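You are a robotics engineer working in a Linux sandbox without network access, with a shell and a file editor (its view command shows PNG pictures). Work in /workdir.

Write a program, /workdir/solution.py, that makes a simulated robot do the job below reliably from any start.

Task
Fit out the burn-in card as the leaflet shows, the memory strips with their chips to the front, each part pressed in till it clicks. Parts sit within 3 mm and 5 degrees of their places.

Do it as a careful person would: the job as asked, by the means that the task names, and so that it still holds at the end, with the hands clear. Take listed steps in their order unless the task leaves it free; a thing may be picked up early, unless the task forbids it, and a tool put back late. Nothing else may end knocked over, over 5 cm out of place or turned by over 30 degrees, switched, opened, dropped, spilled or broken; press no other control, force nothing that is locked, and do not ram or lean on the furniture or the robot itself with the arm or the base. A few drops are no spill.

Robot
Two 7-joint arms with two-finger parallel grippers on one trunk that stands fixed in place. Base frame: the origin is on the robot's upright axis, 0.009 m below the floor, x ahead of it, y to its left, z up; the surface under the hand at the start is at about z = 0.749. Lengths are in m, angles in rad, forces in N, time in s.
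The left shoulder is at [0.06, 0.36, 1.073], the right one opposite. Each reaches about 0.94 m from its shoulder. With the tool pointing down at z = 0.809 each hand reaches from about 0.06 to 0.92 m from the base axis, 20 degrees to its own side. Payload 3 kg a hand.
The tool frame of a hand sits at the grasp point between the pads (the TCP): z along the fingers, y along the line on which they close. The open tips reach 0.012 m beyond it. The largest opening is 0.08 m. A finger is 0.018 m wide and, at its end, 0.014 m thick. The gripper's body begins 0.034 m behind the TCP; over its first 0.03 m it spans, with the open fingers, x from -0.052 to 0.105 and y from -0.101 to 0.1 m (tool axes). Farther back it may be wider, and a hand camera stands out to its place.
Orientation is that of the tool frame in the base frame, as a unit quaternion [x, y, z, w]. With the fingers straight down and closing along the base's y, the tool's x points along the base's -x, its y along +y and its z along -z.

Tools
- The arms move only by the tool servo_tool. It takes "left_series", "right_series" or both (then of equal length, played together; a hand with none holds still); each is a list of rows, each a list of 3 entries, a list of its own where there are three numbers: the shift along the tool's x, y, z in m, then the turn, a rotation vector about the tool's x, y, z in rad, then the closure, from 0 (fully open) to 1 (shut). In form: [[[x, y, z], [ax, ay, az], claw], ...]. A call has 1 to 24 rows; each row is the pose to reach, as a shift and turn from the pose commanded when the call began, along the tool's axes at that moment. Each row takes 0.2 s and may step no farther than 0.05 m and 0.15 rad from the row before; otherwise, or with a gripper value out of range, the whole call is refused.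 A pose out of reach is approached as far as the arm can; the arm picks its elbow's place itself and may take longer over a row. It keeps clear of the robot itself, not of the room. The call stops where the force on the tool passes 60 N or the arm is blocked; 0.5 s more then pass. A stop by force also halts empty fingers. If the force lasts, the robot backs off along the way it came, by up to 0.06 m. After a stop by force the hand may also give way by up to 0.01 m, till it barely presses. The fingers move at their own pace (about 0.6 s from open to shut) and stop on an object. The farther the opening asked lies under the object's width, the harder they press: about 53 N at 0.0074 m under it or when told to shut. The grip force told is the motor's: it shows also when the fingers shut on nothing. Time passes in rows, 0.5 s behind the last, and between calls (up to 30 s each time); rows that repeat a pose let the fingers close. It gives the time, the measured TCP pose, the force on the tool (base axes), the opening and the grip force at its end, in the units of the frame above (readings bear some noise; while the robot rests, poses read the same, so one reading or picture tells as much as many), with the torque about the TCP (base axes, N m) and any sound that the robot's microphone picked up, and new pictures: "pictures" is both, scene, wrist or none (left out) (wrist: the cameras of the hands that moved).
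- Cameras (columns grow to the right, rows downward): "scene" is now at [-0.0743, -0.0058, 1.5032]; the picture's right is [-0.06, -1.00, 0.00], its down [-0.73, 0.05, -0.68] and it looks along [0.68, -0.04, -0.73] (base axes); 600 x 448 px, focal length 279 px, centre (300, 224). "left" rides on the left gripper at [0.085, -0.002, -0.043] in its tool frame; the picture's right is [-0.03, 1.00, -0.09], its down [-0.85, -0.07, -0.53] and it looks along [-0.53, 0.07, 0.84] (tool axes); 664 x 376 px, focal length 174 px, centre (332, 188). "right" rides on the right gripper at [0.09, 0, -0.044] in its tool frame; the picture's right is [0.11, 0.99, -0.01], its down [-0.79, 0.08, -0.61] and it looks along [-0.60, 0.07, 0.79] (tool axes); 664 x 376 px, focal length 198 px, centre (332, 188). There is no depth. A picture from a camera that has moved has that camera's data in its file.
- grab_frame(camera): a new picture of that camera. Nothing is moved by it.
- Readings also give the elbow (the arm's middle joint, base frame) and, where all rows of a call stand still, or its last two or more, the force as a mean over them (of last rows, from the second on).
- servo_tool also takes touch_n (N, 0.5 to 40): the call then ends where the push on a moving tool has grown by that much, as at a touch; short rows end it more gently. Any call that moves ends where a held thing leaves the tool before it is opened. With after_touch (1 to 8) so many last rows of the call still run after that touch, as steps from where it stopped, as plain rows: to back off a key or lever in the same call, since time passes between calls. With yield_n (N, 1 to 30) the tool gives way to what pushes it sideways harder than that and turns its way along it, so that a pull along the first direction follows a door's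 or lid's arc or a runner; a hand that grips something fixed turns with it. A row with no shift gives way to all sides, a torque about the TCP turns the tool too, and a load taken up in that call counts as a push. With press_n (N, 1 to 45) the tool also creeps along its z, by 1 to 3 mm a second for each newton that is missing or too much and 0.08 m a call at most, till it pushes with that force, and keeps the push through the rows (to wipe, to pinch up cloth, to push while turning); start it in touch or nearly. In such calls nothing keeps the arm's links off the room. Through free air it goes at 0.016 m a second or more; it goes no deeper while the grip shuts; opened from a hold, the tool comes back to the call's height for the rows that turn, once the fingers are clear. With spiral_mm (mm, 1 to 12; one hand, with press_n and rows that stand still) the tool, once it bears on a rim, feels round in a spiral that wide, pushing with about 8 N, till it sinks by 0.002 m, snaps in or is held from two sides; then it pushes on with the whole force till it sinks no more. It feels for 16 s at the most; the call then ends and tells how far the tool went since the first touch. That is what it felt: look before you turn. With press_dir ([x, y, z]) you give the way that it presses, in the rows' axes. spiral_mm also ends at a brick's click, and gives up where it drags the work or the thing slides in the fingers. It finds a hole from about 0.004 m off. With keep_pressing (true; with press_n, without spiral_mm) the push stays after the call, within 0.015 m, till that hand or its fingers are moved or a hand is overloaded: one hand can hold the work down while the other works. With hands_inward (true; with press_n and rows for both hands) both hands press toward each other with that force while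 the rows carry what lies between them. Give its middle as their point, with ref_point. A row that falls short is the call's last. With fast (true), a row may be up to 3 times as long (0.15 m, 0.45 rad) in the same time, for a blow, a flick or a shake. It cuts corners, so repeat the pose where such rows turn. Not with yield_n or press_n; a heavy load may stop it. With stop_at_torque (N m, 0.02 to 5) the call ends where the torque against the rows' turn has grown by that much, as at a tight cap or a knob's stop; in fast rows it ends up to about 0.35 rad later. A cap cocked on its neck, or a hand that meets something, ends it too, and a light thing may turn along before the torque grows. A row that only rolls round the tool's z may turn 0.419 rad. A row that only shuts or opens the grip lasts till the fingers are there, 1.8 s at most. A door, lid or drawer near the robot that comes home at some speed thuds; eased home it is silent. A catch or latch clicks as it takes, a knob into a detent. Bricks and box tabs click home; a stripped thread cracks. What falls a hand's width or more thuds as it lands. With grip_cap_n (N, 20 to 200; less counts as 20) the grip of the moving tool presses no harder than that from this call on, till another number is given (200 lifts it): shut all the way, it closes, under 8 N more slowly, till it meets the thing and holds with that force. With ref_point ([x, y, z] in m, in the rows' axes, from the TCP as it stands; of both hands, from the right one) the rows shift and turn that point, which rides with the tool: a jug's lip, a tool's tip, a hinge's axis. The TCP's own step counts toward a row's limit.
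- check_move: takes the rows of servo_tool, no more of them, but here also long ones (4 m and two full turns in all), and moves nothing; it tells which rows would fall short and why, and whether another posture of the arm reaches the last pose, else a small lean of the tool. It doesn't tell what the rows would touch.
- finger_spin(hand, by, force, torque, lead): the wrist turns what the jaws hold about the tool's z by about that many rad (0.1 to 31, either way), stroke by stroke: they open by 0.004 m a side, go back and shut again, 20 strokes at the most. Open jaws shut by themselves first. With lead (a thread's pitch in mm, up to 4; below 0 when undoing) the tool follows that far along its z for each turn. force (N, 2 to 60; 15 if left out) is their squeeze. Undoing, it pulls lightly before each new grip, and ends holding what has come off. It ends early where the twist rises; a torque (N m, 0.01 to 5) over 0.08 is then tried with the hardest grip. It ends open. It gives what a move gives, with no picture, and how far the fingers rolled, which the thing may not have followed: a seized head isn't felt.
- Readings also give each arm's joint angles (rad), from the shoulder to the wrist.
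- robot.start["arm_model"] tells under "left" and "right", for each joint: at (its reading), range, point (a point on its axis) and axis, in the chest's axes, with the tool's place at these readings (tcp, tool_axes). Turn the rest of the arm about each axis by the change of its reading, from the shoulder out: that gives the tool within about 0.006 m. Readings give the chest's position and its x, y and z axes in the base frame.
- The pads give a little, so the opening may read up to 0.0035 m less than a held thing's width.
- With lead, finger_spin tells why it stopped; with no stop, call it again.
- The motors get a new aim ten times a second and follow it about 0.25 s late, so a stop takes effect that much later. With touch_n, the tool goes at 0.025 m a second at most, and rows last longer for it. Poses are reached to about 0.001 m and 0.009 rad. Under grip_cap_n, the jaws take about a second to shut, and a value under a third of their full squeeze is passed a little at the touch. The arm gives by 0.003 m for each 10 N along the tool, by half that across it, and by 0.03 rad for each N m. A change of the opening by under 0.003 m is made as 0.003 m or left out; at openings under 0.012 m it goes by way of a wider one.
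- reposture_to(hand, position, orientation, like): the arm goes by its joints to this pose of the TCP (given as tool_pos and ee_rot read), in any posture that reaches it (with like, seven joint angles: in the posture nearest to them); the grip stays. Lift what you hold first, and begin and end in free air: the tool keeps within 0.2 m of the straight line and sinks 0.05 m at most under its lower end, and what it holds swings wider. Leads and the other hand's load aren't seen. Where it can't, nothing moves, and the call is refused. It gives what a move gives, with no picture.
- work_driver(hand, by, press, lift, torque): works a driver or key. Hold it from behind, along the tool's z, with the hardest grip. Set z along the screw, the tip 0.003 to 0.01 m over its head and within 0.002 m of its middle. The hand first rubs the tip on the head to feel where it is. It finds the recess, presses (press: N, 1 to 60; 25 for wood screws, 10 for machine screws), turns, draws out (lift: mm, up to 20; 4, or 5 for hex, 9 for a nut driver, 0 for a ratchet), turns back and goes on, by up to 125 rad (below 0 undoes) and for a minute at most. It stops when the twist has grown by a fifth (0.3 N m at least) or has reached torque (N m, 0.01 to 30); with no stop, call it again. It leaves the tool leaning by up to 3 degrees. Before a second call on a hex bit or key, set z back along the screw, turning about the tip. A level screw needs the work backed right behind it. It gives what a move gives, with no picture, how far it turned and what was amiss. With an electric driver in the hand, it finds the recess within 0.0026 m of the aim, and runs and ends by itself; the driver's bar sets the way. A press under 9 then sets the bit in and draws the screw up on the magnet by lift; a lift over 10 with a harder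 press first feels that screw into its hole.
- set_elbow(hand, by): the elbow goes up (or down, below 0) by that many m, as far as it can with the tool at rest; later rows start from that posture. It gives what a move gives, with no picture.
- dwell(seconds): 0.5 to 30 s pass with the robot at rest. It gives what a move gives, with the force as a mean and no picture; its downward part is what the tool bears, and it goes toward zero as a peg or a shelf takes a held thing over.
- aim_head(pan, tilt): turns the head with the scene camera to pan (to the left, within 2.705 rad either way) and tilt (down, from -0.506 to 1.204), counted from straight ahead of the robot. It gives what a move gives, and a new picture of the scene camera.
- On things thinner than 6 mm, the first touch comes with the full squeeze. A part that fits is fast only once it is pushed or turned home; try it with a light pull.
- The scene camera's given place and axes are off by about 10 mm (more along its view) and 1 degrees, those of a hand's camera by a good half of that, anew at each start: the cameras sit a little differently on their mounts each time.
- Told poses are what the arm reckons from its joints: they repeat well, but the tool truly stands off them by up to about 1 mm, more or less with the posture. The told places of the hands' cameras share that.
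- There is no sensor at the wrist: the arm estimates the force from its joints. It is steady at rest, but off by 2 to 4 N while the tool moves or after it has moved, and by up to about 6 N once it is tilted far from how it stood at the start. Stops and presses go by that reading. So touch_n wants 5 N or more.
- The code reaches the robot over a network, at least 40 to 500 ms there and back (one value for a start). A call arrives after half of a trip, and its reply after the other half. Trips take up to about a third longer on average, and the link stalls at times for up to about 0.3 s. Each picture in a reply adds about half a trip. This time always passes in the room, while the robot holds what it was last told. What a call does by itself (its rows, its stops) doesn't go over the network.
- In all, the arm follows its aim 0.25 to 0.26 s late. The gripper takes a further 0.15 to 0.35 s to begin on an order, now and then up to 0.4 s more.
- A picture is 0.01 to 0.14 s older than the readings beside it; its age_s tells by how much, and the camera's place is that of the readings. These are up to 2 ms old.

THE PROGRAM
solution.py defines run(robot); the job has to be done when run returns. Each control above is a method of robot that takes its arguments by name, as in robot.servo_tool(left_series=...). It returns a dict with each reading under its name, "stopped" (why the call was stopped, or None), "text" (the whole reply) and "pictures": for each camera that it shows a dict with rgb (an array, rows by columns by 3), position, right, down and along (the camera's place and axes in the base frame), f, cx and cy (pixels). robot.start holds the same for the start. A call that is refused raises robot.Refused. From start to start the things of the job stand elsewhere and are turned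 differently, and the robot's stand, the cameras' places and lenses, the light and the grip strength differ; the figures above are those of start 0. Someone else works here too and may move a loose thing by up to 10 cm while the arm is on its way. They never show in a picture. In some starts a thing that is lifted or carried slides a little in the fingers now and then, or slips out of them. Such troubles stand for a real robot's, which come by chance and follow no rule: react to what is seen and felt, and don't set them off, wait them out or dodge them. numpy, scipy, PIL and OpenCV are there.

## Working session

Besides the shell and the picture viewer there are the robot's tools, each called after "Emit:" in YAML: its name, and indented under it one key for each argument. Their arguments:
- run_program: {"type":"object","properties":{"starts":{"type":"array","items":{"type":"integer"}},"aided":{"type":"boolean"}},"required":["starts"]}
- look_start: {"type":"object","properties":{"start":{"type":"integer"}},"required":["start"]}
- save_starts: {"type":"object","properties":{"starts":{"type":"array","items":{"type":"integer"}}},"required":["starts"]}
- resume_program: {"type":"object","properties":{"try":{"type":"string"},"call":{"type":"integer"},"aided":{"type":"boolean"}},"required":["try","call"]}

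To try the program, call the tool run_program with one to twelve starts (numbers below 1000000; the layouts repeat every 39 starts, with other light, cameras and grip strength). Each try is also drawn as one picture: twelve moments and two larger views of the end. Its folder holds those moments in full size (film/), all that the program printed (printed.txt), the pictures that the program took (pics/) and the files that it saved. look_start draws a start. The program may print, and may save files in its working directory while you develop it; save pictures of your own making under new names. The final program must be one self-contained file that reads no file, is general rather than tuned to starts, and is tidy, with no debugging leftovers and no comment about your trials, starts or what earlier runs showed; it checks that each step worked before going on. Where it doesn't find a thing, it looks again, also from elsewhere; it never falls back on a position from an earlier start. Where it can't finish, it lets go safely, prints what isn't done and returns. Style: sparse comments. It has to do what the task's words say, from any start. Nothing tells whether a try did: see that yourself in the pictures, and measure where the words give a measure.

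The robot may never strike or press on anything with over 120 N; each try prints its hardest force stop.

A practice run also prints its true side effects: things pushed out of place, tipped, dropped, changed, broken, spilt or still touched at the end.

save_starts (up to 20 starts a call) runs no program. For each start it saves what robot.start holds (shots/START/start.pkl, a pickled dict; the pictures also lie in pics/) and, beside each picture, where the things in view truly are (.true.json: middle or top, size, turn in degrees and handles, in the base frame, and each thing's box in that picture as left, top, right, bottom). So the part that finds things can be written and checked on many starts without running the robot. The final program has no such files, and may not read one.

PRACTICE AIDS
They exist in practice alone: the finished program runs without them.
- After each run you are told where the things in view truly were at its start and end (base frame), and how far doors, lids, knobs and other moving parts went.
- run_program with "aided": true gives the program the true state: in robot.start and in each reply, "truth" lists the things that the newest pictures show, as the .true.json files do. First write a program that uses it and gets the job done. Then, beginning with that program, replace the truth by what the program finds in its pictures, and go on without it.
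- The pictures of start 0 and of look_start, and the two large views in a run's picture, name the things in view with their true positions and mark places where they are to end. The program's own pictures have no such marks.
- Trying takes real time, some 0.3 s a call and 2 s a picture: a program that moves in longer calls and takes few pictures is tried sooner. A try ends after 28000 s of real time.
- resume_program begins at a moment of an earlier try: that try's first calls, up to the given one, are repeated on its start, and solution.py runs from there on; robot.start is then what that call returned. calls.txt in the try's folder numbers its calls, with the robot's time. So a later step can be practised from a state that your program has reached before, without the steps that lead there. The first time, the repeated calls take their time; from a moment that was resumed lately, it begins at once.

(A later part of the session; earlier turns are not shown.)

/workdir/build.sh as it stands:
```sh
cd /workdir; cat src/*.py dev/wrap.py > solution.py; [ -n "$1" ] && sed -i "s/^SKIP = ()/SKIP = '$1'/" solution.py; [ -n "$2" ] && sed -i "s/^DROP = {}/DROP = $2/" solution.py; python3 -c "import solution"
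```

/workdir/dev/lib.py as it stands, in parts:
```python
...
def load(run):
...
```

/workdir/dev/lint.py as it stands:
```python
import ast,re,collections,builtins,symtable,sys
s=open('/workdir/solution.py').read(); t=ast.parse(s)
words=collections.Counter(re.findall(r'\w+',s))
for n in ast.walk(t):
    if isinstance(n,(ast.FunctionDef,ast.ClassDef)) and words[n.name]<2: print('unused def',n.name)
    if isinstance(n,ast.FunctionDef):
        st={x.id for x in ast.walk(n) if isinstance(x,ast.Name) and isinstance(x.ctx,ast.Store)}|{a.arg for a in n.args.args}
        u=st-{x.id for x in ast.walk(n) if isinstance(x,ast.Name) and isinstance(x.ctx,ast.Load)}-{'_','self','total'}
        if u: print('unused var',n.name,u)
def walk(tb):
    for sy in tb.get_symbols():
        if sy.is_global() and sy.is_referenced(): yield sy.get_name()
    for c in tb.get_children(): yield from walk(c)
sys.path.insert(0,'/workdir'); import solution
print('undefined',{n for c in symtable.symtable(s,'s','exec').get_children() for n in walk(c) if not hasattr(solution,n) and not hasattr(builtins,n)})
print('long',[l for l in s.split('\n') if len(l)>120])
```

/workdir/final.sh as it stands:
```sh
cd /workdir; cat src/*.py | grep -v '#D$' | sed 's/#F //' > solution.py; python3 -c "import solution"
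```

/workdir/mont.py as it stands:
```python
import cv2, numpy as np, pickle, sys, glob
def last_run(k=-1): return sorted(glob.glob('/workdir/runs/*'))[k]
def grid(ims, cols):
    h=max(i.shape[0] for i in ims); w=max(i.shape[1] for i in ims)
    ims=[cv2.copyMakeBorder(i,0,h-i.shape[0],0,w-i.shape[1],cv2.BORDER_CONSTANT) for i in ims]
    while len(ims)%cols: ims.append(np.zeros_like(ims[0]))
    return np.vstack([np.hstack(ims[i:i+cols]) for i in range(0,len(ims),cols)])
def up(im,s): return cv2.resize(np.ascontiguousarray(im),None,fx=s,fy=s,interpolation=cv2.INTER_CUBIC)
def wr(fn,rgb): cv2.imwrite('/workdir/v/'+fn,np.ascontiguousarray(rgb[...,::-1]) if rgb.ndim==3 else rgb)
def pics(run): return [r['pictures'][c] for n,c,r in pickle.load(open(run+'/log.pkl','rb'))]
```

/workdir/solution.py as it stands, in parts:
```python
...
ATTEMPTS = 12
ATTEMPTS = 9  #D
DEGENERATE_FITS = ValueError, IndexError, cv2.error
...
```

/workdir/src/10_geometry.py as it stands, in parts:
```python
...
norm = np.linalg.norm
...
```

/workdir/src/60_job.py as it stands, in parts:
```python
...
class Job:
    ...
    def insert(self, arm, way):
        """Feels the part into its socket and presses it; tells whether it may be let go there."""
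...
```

```bash
cd /workdir && bash final.sh && python3 dev/lint.py; grep -n "log(\|keep(\|#D\|#F\|truth\|open(" solution.py; wc -l solution.py; sed -n 1,40p solution.py; grep -n "#" solution.py | cut -c1-150
```

```text
undefined set()
long []
339:        r, g, b = cv2.split(np.log((cv2.blur(self.rgb, (3, 3)) + 5.) / (self.camera.mat + 5)))
556:    r, g, b = np.moveaxis(np.log(rgb + 14 + .25 * rgb.max(-1, keepdims=True)), -1, 0)
557:    bins = (r - g + 1) / .07, (g - b + 1) / .07, (np.log(rgb.mean(-1) + 14) - 2.6) / .14
592:        odds.append(np.log(np.clip(own / usual, least, 10)))
907:    differs = (abs(np.log(before.smooth() / after.smooth())).max(2) > .1) * before.bare * after.open
2215 solution.py
"""Fits out the burn-in card. Lengths are in mm, angles in degrees, poses are 4 x 4 matrices."""
import contextlib
import copy
import itertools
from collections import namedtuple
from functools import cached_property, lru_cache

import cv2
import numpy as np
from scipy import ndimage
from scipy.spatial import ConvexHull
from scipy.spatial.transform import Rotation

X, Y, Z = np.eye(3)
CORNERS = np.array(list(itertools.product((-1, 1), repeat=3)))
norm = np.linalg.norm
SIGHTS = np.array([v / norm(v) for v in itertools.product(range(-3, 4), repeat=3) if max(np.abs(v)) == 3])


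class Trouble(Exception):
    """A step didn't work out."""


# ---------------------------------------------------------------- geometry

def unit(v):
    return v / (norm(v, axis=-1, keepdims=True) + 1e-12)


def turn(vector):
    return Rotation.from_rotvec(vector, degrees=True).as_matrix()


def turn_of(R):
    return Rotation.from_matrix(R).as_rotvec(degrees=True)


def frame(p=(0, 0, 0), R=np.eye(3)):
    p = np.asarray(p, float)
    T = np.zeros(np.broadcast_shapes(p.shape[:-1], R.shape[:-2]) + (4, 4))
24:# ---------------------------------------------------------------- geometry
197:# ---------------------------------------------------------------- the things, at their nominal size
210:# A part's z points away from its socket; its origin is the middle of its body.
232:# The leaflet's steps: part, and the middle of each socket's mouth in the card's frame (z from its board).
239:# Heights over the mat of the card's board and of the middle of a strip in its rack.
241:# How far each part goes into its socket, and the size of the body by which it is held.
281:# ---------------------------------------------------------------- pictures
393:# ---------------------------------------------------------------- finding the card
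468:# ---------------------------------------------------------------- what is in the way
547:# ---------------------------------------------------------------- finding the parts
933:# ---------------------------------------------------------------- the bench
1044:        if self.is_ramp(shape, T):  # drawn uphill, it tips flat
1075:# ---------------------------------------------------------------- ways to hold a part
1122:        shallow = max(middle[2] / half[2] - .62, 0) * (half[1] < 1.5)  # a strip that is held above its chips leans
1225:# ---------------------------------------------------------------- the arms
1505:# ---------------------------------------------------------------- the job
1507:# The hand's twist, tilt and distance for each calibration picture.
1510:# Spots to survey, and offsets at which to feel for a socket, in the card's frame.
1514:# Forces of the pushes, each with the greatest height from which a part may be let shoot home under it.
1516:# What it costs a plan to change hands, to lay the part down on the way, and to drag it first.
1564:    # ------------------------------------------------------------ looking
1742:    # ------------------------------------------------------------ planning
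1867:    # ------------------------------------------------------------ handling
1931:        if grounded and left:  # the hand backs off after a touch
1999:        if taker.gap > width + .6:  # it has closed on the giver's fingers
2044:        # A strip's slot has a wide, tight funnel: it wants a push, not a search.
```

Emit:
run_program:
  starts: [32,33,34,35]

```text
start 32: the program ran to its end; ended at 4079 s after 2696 calls; force stops 1, the hardest at 60 N; side effects: none; picture: runs/045_start32/film.png
truly, at the start (base frame, m): memory strip middle [0.686, 0.255, 0.76], turned 13.0 degrees; memory strip middle [0.691, 0.233, 0.76], turned 13.0 degrees; memory strip middle [0.697, 0.211, 0.76], turned 13.0 degrees; memory strip middle [0.702, 0.189, 0.76], turned 13.0 degrees; flash carrier middle [0.816, -0.107, 0.756], turned 131.0 degrees; flash carrier middle [0.799, -0.253, 0.75], turned 169.0 degrees; heat sink middle [0.515, 0.044, 0.75], turned 71.0 degrees; orange relay middle [0.567, -0.254, 0.747], turned -146.0 degrees; blade fuse middle [0.849, 0.032, 0.742], turned 111.0 degrees; blade fuse middle [0.863, -0.205, 0.742], turned 75.0 degrees; bias link middle [0.632, -0.201, 0.744], turned 91.0 degrees; bias link middle [0.716, -0.119, 0.75], turned -165.0 degrees; scorched contact block middle [0.717, -0.263, 0.754], turned -103.0 degrees; spare part pad middle [0.717, -0.263, 0.743]; socket thumb nut middle [0.699, -0.431, 0.801], turned -36.0 degrees; plug holder middle [0.775, -0.11, 0.747], turned -81.0 degrees
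truly, at the end (base frame, m): memory strip middle [0.721, 0.071, 0.769], turned -82.0 degrees; memory strip middle [0.744, 0.074, 0.769], turned -82.0 degrees; memory strip middle [0.767, 0.078, 0.769], turned -82.0 degrees; memory strip middle [0.791, 0.081, 0.769], turned -82.0 degrees; flash carrier middle [0.816, -0.107, 0.756], turned 132.0 degrees; flash carrier middle [0.799, -0.253, 0.75], turned 169.0 degrees; heat sink middle [0.515, 0.044, 0.75], turned 71.0 degrees; orange relay middle [0.796, -0.019, 0.768], turned -82.0 degrees; blade fuse middle [0.761, -0.024, 0.763], turned -82.0 degrees; bias link middle [0.632, -0.201, 0.744], turned 91.0 degrees; bias link middle [0.716, -0.121, 0.75], turned -167.0 degrees; fixture plate middle [0.614, 0.565, 0.794], turned -96.0 degrees; round sensor middle [0.612, 0.385, 0.761], turned -80.0 degrees; socket thumb nut middle [0.699, -0.431, 0.801], turned -36.0 degrees; clamp thumb nut middle [0.669, 0.397, 0.755], turned -80.0 degrees; cube sensor middle [0.621, 0.333, 0.757], turned -80.0 degrees
Setback with the fuse: it was moved.
Setback with the relay: it slipped out of the fingers.
Setback with the fuse: it slipped out of the fingers.
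Setback with the fuse: the fingers missed it.
Setback with the fuse: the hands are in the way of each other.
Setback with the fuse: it wasn't found where a hand can take it.
Setback with the fuse: it wasn't found where a hand can take it.
Setback with the fuse: it wasn't found where a hand can take it.
Setback with the fuse: it wasn't found where a hand can take it.
Setback with the fuse: it wasn't found where a hand can take it.
Setback with the fuse: it wasn't found where a hand can take it.
Setback with the fuse: it wasn't found where a hand can take it.
Setback with the fuse: it wasn't found where a hand can take it.
Setback with the fuse: it wasn't found where a hand can take it.
Setback with the fuse: it wasn't found where a hand can take it.
Setback with the fuse: it wasn't found where a hand can take it.
Setback with the fuse: it wasn't found where a hand can take it.
Not fitted: fuse, flash, flash, sink, link, link.

start 33: the program ran to its end; ended at 1904 s after 1075 calls; force stops 0; side effects: none; picture: runs/045_start33/film.png
truly, at the start (base frame, m): memory strip middle [0.67, 0.308, 0.753], turned 161.0 degrees; memory strip middle [0.663, 0.286, 0.753], turned 161.0 degrees; memory strip middle [0.655, 0.264, 0.753], turned 161.0 degrees; memory strip middle [0.65, 0.234, 0.753], turned 162.0 degrees; flash carrier middle [0.472, -0.202, 0.743], turned 33.0 degrees; flash carrier middle [0.509, 0.034, 0.743], turned -96.0 degrees; heat sink middle [0.701, -0.254, 0.743], turned -162.0 degrees; orange relay middle [0.783, -0.011, 0.74], turned -102.0 degrees; blade fuse middle [0.75, 0.154, 0.734], turned 45.0 degrees; blade fuse middle [0.816, -0.116, 0.734], turned 30.0 degrees; bias link middle [0.443, -0.09, 0.737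], turned -134.0 degrees; bias link middle [0.747, -0.212, 0.737], turned -88.0 degrees; cube sensor middle [0.539, 0.377, 0.748], turned -50.0 degrees; round sensor middle [0.507, 0.415, 0.753], turned -50.0 degrees; scorched contact block middle [0.617, -0.261, 0.746], turned -114.0 degrees; plug holder middle [0.652, -0.122, 0.74], turned -83.0 degrees
truly, at the end (base frame, m): memory strip middle [0.65, 0.096, 0.762], turned -78.0 degrees; memory strip middle [0.627, 0.091, 0.762], turned -78.0 degrees; memory strip middle [0.674, 0.101, 0.762], turned -78.0 degrees; memory strip middle [0.698, 0.106, 0.762], turned -78.0 degrees; flash carrier middle [0.572, 0.133, 0.758], turned -77.0 degrees; flash carrier middle [0.582, 0.086, 0.758], turned -78.0 degrees; heat sink middle [0.592, 0.038, 0.758], turned -78.0 degrees; orange relay middle [0.71, 0.005, 0.762], turned 102.0 degrees; blade fuse middle [0.649, -0.008, 0.757], turned 102.0 degrees; blade fuse middle [0.674, -0.002, 0.757], turned 102.0 degrees; bias link middle [0.618, -0.008, 0.759], turned 102.0 degrees; bias link middle [0.591, -0.014, 0.759], turned 102.0 degrees; socket thumb nut middle [0.619, -0.489, 0.791], turned -141.0 degrees; spacer sleeve middle [0.592, 0.489, 0.772], turned -50.0 degrees; clamp thumb nut middle [0.548, 0.453, 0.747], turned -50.0 degrees; round sensor middle [0.507, 0.415, 0.753], turned -50.0 degrees
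Setback with the relay: the card was moved.
Setback with the fuse: it has to be laid in the open first.
Setback with the fuse: it has to be laid in the open first.
All parts have clicked in.

start 34: the program ran to its end; ended at 2148 s after 1098 calls; force stops 0; side effects: none; picture: runs/045_start34/film.png
truly, at the start (base frame, m): memory strip middle [0.673, 0.283, 0.753], turned 12.0 degrees; memory strip middle [0.678, 0.26, 0.753], turned 12.0 degrees; memory strip middle [0.682, 0.238, 0.753], turned 12.0 degrees; memory strip middle [0.687, 0.215, 0.753], turned 12.0 degrees; flash carrier middle [0.429, -0.02, 0.743], turned -15.0 degrees; flash carrier middle [0.398, -0.212, 0.743], turned 109.0 degrees; heat sink middle [0.745, -0.026, 0.743], turned -130.0 degrees; orange relay middle [0.698, 0.062, 0.74], turned 98.0 degrees; blade fuse middle [0.704, -0.227, 0.734], turned 68.0 degrees; blade fuse middle [0.621, -0.248, 0.734], turned -1.0 degrees; bias link middle [0.425, -0.14, 0.736], turned -152.0 degrees; bias link middle [0.75, -0.08, 0.736], turned 83.0 degrees; cube sensor middle [0.581, 0.36, 0.749], turned -76.0 degrees; plug holder middle [0.618, -0.157, 0.74], turned -74.0 degrees; scorched contact block middle [0.533, -0.31, 0.747], turned -84.0 degrees; round sensor middle [0.569, 0.409, 0.754], turned -76.0 degrees
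truly, at the end (base frame, m): memory strip middle [0.578, 0.078, 0.762], turned -91.0 degrees; memory strip middle [0.602, 0.077, 0.763], turned -91.0 degrees; memory strip middle [0.626, 0.077, 0.763], turned -91.0 degrees; memory strip middle [0.651, 0.077, 0.762], turned -91.0 degrees; flash carrier middle [0.534, 0.131, 0.758], turned -91.0 degrees; flash carrier middle [0.533, 0.082, 0.758], turned -91.0 degrees; heat sink middle [0.532, 0.034, 0.758], turned -91.0 degrees; orange relay middle [0.64, -0.025, 0.761], turned 90.0 degrees; blade fuse middle [0.603, -0.024, 0.757], turned 90.0 degrees; blade fuse middle [0.577, -0.024, 0.757], turned 89.0 degrees; bias link middle [0.547, -0.018, 0.759], turned 89.0 degrees; bias link middle [0.52, -0.017, 0.759], turned 90.0 degrees; socket thumb nut middle [0.541, -0.513, 0.8], turned -78.0 degrees; socket thumb nut middle [0.524, -0.432, 0.8], turned -78.0 degrees; pressure plate middle [0.533, -0.473, 0.787], turned -78.0 degrees; guide frame middle [0.533, -0.473, 0.772], turned -78.0 degrees
Setback with the strip: it wasn't found where a hand can take it.
Setback with the sink: something is in the way of the fingers.
All parts have clicked in.

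start 35: the program ran to its end; ended at 2155 s after 1290 calls; force stops 0; side effects: none; picture: runs/045_start35/film.png
truly, at the start (base frame, m): memory strip middle [0.695, 0.087, 0.763], turned 161.0 degrees; memory strip middle [0.688, 0.066, 0.763], turned 161.0 degrees; memory strip middle [0.681, 0.045, 0.763], turned 161.0 degrees; memory strip middle [0.674, 0.024, 0.763], turned 161.0 degrees; flash carrier middle [0.814, -0.109, 0.753], turned 91.0 degrees; flash carrier middle [0.553, -0.421, 0.753], turned -23.0 degrees; heat sink middle [0.454, -0.232, 0.753], turned 99.0 degrees; orange relay middle [0.462, -0.117, 0.75], turned 36.0 degrees; blade fuse middle [0.664, -0.467, 0.745], turned 87.0 degrees; blade fuse middle [0.582, -0.339, 0.75], turned -170.0 degrees; bias link middle [0.703, -0.369, 0.753], turned -44.0 degrees; bias link middle [0.511, -0.273, 0.747], turned -7.0 degrees; cube sensor middle [0.646, 0.209, 0.76], turned -103.0 degrees; clamp thumb nut middle [0.7, 0.195, 0.758], turned -103.0 degrees; scorched contact block middle [0.569, -0.483, 0.757], turned -100.0 degrees; round sensor middle [0.657, 0.258, 0.763], turned -103.0 degrees
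truly, at the end (base frame, m): memory strip middle [0.678, -0.117, 0.772], turned -98.0 degrees; memory strip middle [0.7, -0.12, 0.772], turned -98.0 degrees; memory strip middle [0.746, -0.127, 0.772], turned -98.0 degrees; memory strip middle [0.723, -0.123, 0.772], turned -99.0 degrees; flash carrier middle [0.636, -0.107, 0.768], turned -98.0 degrees; flash carrier middle [0.642, -0.061, 0.768], turned 82.0 degrees; heat sink middle [0.629, -0.152, 0.768], turned 82.0 degrees; orange relay middle [0.724, -0.222, 0.771], turned -98.0 degrees; blade fuse middle [0.689, -0.217, 0.766], turned 81.0 degrees; blade fuse middle [0.664, -0.213, 0.766], turned 81.0 degrees; bias link middle [0.611, -0.199, 0.768], turned 81.0 degrees; bias link middle [0.636, -0.203, 0.768], turned 82.0 degrees; scorched contact block middle [0.569, -0.483, 0.757], turned -100.0 degrees; spare part pad middle [0.569, -0.483, 0.746], turned -100.0 degrees; socket thumb nut middle [0.625, -0.614, 0.808], turned -110.0 degrees; pressure plate middle [0.612, -0.651, 0.796], turned -110.0 degrees
Setback with the relay: it slipped out of the fingers.
Setback with the fuse: it can't be fitted as it is held.
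Setback with the fuse: it can't be fitted as it is held.
Setback with the link: it can't be fitted as it is held.
Setback with the link: it can't be fitted as it is held.
All parts have clicked in.
```

View /workdir/runs/045_start32/film.png

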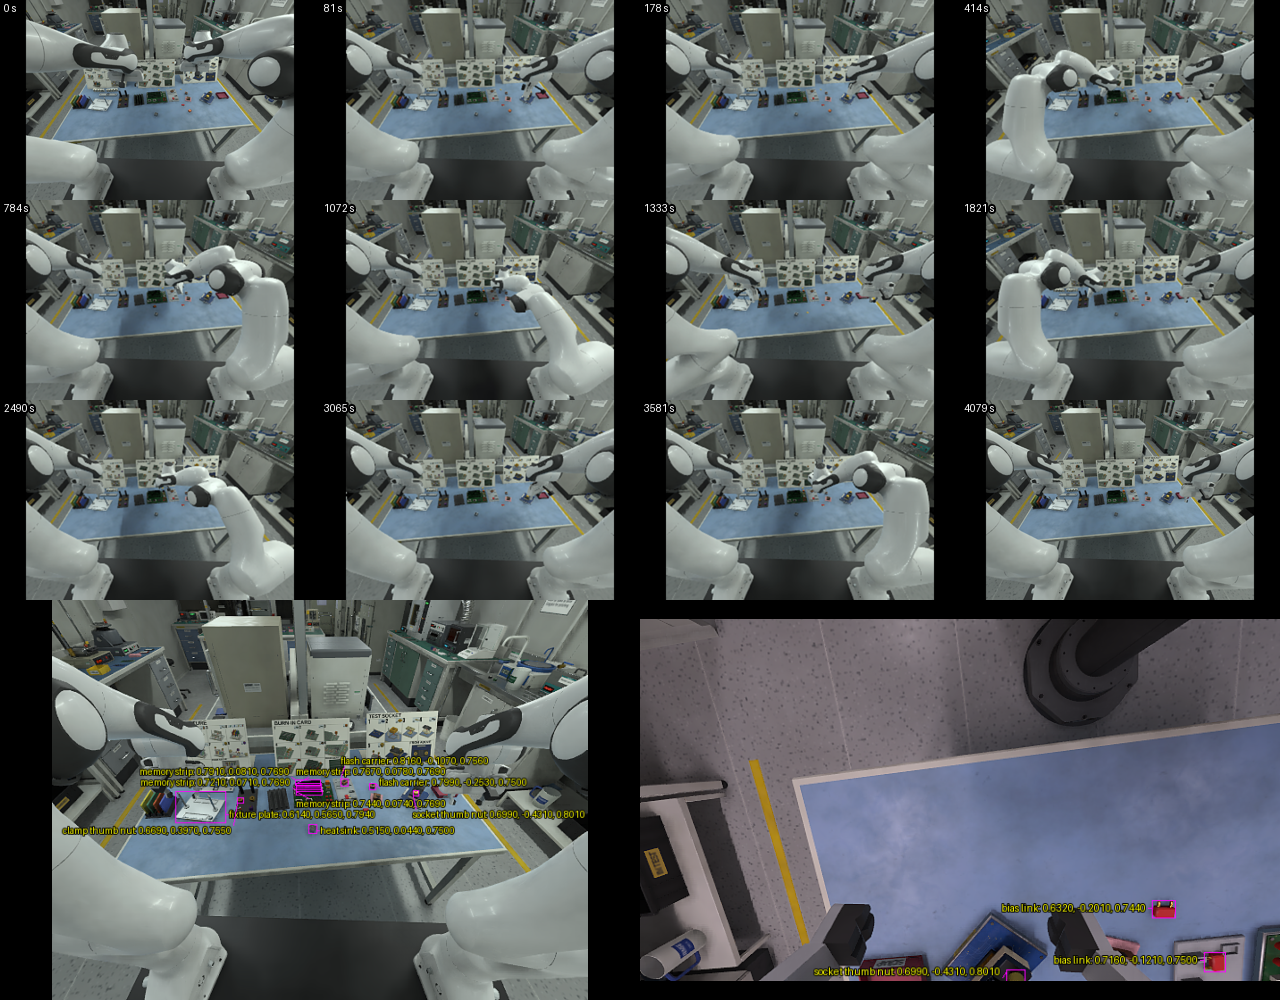

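```bash
cd /workdir; ls runs/045_start32; head -5 runs/045_start32/calls.txt | cut -c1-250; grep -n -i "thud\|left the\|limit\|snap" runs/045_start32/calls.txt | cut -c1-260 | head -30
```

```text
calls.txt
film
film.png
pics
printed.txt
solution.py
1 3.1 s servo_tool
2 5.9 s servo_tool
3 6.1 s grab_frame
4 7.4 s servo_tool
5 7.6 s grab_frame
```

```bash
cd /workdir && cat > dev/peek.py <<'EOF'
import sys, glob, json, os, cv2, numpy as np
sys.path.insert(0,'/workdir')
from mont import grid, wr
def pics(run):
    out=[]
    for f in glob.glob(f'/workdir/runs/{run}/pics/*.png'):
        n=int(os.path.basename(f).split('_')[0]); j=json.load(open(f[:-4]+'.json')); out.append((n,f,j))
    return sorted(out,key=lambda o:o[0])
def near(P,p,lo=0,hi=1e9,dist=.3):
    out=[]
    for n,f,j in P:
        d=np.array(p)-j['position']; z=d@j['along']
        if lo<=n<=hi and z>.03 and np.linalg.norm(d)<dist:
            u,v=j['cx']+j['f']*(d@j['right'])/z, j['cy']+j['f']*(d@j['down'])/z
            if 30<u<634 and 20<v<300: out.append((n,f,u,v,z))
    return out
def crop(o,half=.07,size=250):
    n,f,u,v,z=o; im=cv2.imread(f)[...,::-1]; r=max(int(190*half/z),20)
    c=cv2.resize(cv2.getRectSubPix(np.ascontiguousarray(im),(2*r,2*r),(u,v)),(size,size),interpolation=cv2.INTER_CUBIC)
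    cv2.putText(c,str(n),(3,16),0,.55,(255,255,255),2); return c
EOF
cat runs/045_start32/pics/003_right.json | head -c 600; echo; python3 - <<'EOF'
import sys; sys.path.insert(0,'/workdir/dev')
from peek import *
P=pics('045_start32'); print(len(P))
for p in ([.849,.032,.742],[.863,-.205,.742]):
    print([o[0] for o in near(P,p,dist=.24)])
EOF
```

```text
914
[45, 49, 56, 60, 85, 89, 96, 99, 141, 173, 175, 180, 182, 186, 188, 192, 196, 198, 203, 205, 209, 211, 215, 217, 220, 222, 225, 227, 266, 268, 316, 318, 365, 367, 416, 418, 643, 645, 662, 664, 668, 670, 675, 677, 754, 756, 930, 932, 967, 969, 973, 975, 978, 980, 1005, 1016, 1018, 1161, 1163, 1167, 1169, 1173, 1175, 1224, 1226, 1285, 1287, 1321, 1323, 1327, 1329, 1333, 1335, 1389, 1399, 1401, 1480, 1482, 1486, 1488, 1493, 1495, 1518, 1520, 1528, 1530, 1640, 1642, 1646, 1648, 1652, 1654, 1657, 1659, 1663, 1665, 1669, 1671, 1674, 1684, 1686, 1748, 1750, 1784, 1786, 1790, 1792, 1796, 1798, 1853, 1863, 1865, 1908, 1943, 1945, 1949, 1951, 1956, 1958, 1988, 1990, 2067, 2069, 2104, 2106, 2110, 2112, 2116, 2118, 2172, 2175, 2183, 2185, 2230, 2232, 2267, 2269, 2273, 2275, 2279, 2281, 2344, 2346, 2390, 2428, 2430, 2434, 2436, 2439, 2441, 2488, 2490, 2569, 2571, 2575, 2577, 2581, 2583, 2586, 2596, 2598, 2727, 2729, 2733, 2735, 2739, 2741, 2754, 2756]
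[138, 664, 668, 680, 682, 685, 687, 691, 693, 697, 751, 969, 1005, 1007, 1011, 1013, 1121, 1163, 1167, 1175, 1178, 1214, 1216, 1219, 1221, 1229, 1282, 1323, 1327, 1335, 1339, 1389, 1391, 1394, 1396, 1482, 1486, 1495, 1518, 1520, 1523, 1525, 1533, 1548, 1550, 1553, 1555, 1558, 1560, 1642, 1646, 1671, 1674, 1676, 1679, 1681, 1786, 1790, 1798, 1801, 1853, 1855, 1858, 1860, 1903, 1905, 1945, 1949, 1958, 1978, 1980, 1983, 1985, 1994, 2064, 2106, 2110, 2118, 2121, 2172, 2175, 2178, 2180, 2269, 2273, 2284, 2319, 2329, 2334, 2336, 2339, 2341, 2387, 2430, 2434, 2463, 2473, 2478, 2480, 2483, 2485, 2571, 2575, 2586, 2588, 2591, 2593, 2646, 2729, 2733, 2735, 2741, 2744, 2746, 2749, 2751]cat: runs/045_start32/pics/003_right.json: No such file or directory
```

```bash
cd /workdir && python3 - <<'EOF'
import sys; sys.path.insert(0,'/workdir/dev')
from peek import *
P=pics('045_start32')
A=[crop(o,.11) for o in near(P,[.86,.032,.742],dist=.26) if o[0] in (173,198,215,668,1016)]
B=[crop(o,.11) for o in near(P,[.863,-.205,.742],dist=.26) if o[0] in (680,697,1007,1214,2744)]
C=[crop(o,.11) for o in near(P,[.86,.032,.742],dist=.26) if o[0] in (1224,1399,1684,2596,2754)]
wr('a.png',grid(A+B+C,5))
EOF
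```

```text
(no output)
```

View /workdir/v/a.png

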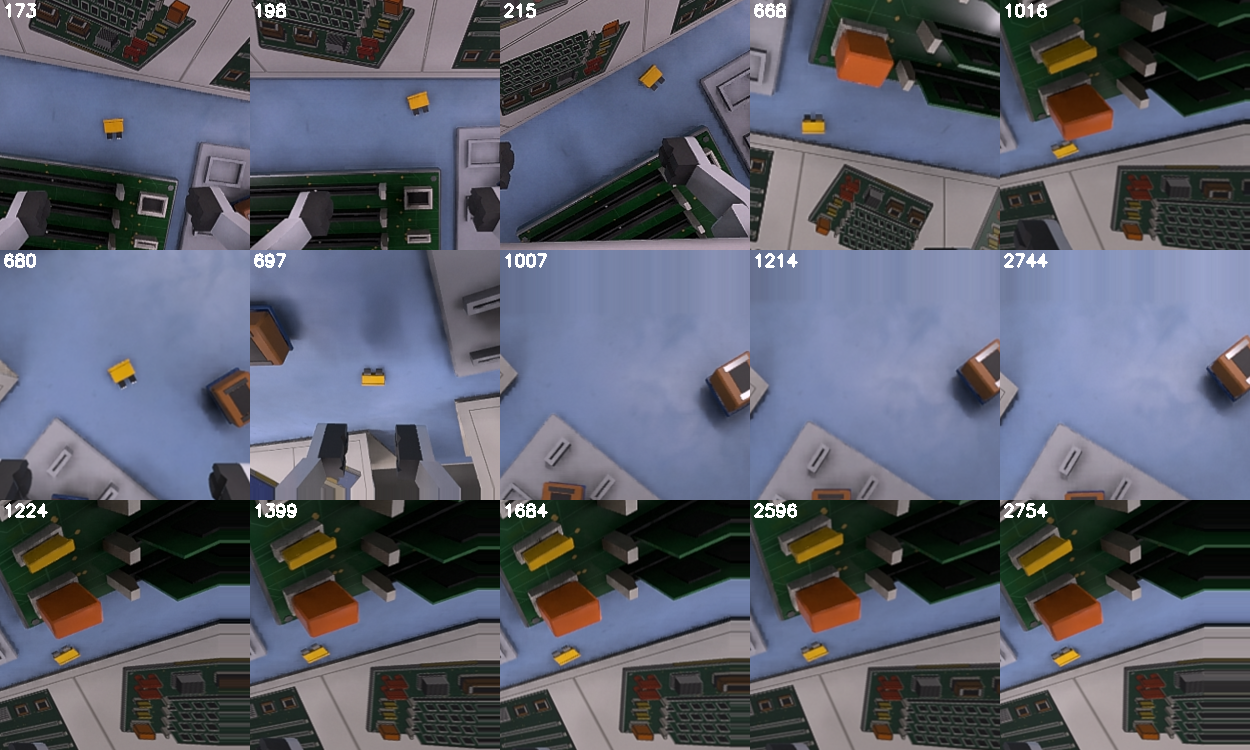

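```bash
cd /workdir && bash build.sh "flash sink link" && sed -i 's/^ATTEMPTS = 9  #D/ATTEMPTS = 4/' solution.py; sed -n 194,203p runs/045_start32/calls.txt
```

```text
194 302.0 s grab_frame
195 303.4 s servo_tool
196 303.5 s grab_frame
197 329.9 s check_move
198 335.4 s servo_tool
199 335.6 s grab_frame
200 337.0 s servo_tool
201 337.1 s grab_frame
202 337.4 s check_move
203 342.4 s servo_tool
```

Emit:
resume_program:
  try: "045_start32"
  call: 199
  aided: true

```text
start 32: the program ran to its end; ended at 2887 s after 1646 calls; force stops 0; side effects: none; picture: runs/046_start32/film.png
truly, at the start (base frame, m): memory strip middle [0.686, 0.255, 0.76], turned 13.0 degrees; memory strip middle [0.691, 0.233, 0.76], turned 13.0 degrees; memory strip middle [0.697, 0.211, 0.76], turned 13.0 degrees; memory strip middle [0.702, 0.189, 0.76], turned 13.0 degrees; flash carrier middle [0.816, -0.107, 0.756], turned 131.0 degrees; flash carrier middle [0.799, -0.253, 0.75], turned 169.0 degrees; heat sink middle [0.515, 0.044, 0.75], turned 71.0 degrees; orange relay middle [0.567, -0.254, 0.747], turned -146.0 degrees; blade fuse middle [0.849, 0.032, 0.742], turned 111.0 degrees; blade fuse middle [0.863, -0.205, 0.742], turned 75.0 degrees; bias link middle [0.632, -0.201, 0.744], turned 91.0 degrees; bias link middle [0.716, -0.119, 0.75], turned -165.0 degrees; scorched contact block middle [0.717, -0.263, 0.754], turned -103.0 degrees; spare part pad middle [0.717, -0.263, 0.743]; socket thumb nut middle [0.699, -0.431, 0.801], turned -36.0 degrees; plug holder middle [0.775, -0.11, 0.747], turned -81.0 degrees
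truly, at the end (base frame, m): memory strip middle [0.767, 0.077, 0.769], turned -82.0 degrees; memory strip middle [0.721, 0.071, 0.769], turned -82.0 degrees; memory strip middle [0.744, 0.074, 0.769], turned -82.0 degrees; memory strip middle [0.791, 0.081, 0.769], turned -82.0 degrees; flash carrier middle [0.816, -0.107, 0.756], turned 131.0 degrees; flash carrier middle [0.799, -0.253, 0.75], turned 169.0 degrees; heat sink middle [0.515, 0.044, 0.75], turned 71.0 degrees; bias link middle [0.632, -0.201, 0.744], turned 91.0 degrees; bias link middle [0.716, -0.119, 0.75], turned -165.0 degrees; fixture plate middle [0.614, 0.565, 0.794], turned -96.0 degrees; round sensor middle [0.612, 0.385, 0.761], turned -80.0 degrees; socket thumb nut middle [0.699, -0.431, 0.801], turned -36.0 degrees; clamp thumb nut middle [0.669, 0.397, 0.755], turned -80.0 degrees; cube sensor middle [0.621, 0.333, 0.757], turned -80.0 degrees; pressure plate middle [0.729, -0.453, 0.789], turned -36.0 degrees; guide frame middle [0.729, -0.453, 0.775], turned -36.0 degrees
fitted 6 calls 1646 pics 520 mem 575 cpu 188 ['it slipped out of the fingers', 'the arm was held up', "it wasn't found where a hand can take it", 'it slipped out of the fingers', "it can't be fitted as it is held", "it wasn't found where a hand can take it", "it wasn't found where a hand can take it", "it wasn't found where a hand can take it"]
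```

```bash
cd /workdir; grep -v "reposture\|->\|mem\|push\|  strip\|rack\|  down\|change" runs/046_start32/log.txt | cut -c1-190 > /tmp/l.txt; grep -n "^strip\|^relay\|^fuse" /tmp/l.txt | tr '\n' ';' | cut -c1-900; echo; sed -n 1,22p /tmp/l.txt
```

```text
1:strip (-22, 70, 8.1) t 335.6;5:strip (-22, 70, 8.1) t 458.3;7:relay (83, 60, 7.3) t 540.4;9:fuse (83, 22, 7.8) t 540.4;17:strip (-22, 70, 8.1) t 586.1;26:strip (-22, 45, 8.1) t 676.6;35:strip (-22, 20, 8.1) t 753.3;44:strip (-22, -5, 8.1) t 829.1;53:relay (83, 60, 7.3) t 910.5;66:relay (83, 60, 7.3) t 996.9;91:relay (83, 60, 7.3) t 1359.0;98:relay (83, 60, 7.3) t 1485.4;110:fuse (83, 22, 7.8) t 1656.6;122:fuse (83, 22, 7.8) t 1726.7;134:fuse (83, 22, 7.8) t 1939.5;149:fuse (83, -5, 7.8) t 2072.2;157:fuse (83, -5, 7.8) t 2199.9;167:fuse (83, -5, 7.8) t 2423.6;177:fuse (83, -5, 7.8) t 2643.2;

strip (-22, 70, 8.1) t 335.6
card like 0.67
cal right 10 [729.01 50.59 752.95] 0.9495 0.66 [1.13 -0.27 2.4 0.06 -0.03 0.43]
cal left 10 [728.88 52.64 754.14] 0.9496 0.77 [3.25 7.42 -14.82 0.1 -0.17 0.44]
strip (-22, 70, 8.1) t 458.3
holder [773.98 -110.55 739.48] 0.62 22
relay (83, 60, 7.3) t 540.4
leads [([815.0, -105.0], 0.44), ([565.0, -252.0], 0.79), ([720.0, -271.0], 0.36), ([880.0, -7.0], 0.25), ([799.0, -252.0], 0.45), ([911.0, 45.0], 0.3)]
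fuse (83, 22, 7.8) t 540.4
leads [([881.0, -10.0], 0.77), ([866.0, -207.0], 0.74), ([823.0, -101.0], 0.55), ([721.0, -266.0], 0.29), ([678.0, 332.0], 0.48), ([707.0, -126.0], 0.39)]
  locate [880.19 -9.64 742.47] 0.87 off [-0.3 -0.1 0.1] yaw -0 tilt 87/80
  barred? 0
  no way 0 []
flash (-76, -52, 7.3) t 586.1
sink (24, -52, 5.9) t 586.1
link (77, -36, 9.5) t 586.1
strip (-22, 70, 8.1) t 586.1
  pick left 2.2 w 2 tilt 0 grip [0. 0. 10.] off [-0.2 1.8 0.3] yaw -1 tilt 2/0
  confirm [-0.08 0.73 0.02 -0.43] 0.55
  closed 2.3 1.9 21.9 [0.4 1.8 0.7]
  seat cost [1.62]
  touch (0, 0) [-0.1 0.8 4.1 0.1 -0.4 -0.] [-0.8 4.1 6.] off [-1. -0.6 0.1] yaw -1 tilt 2/0
```

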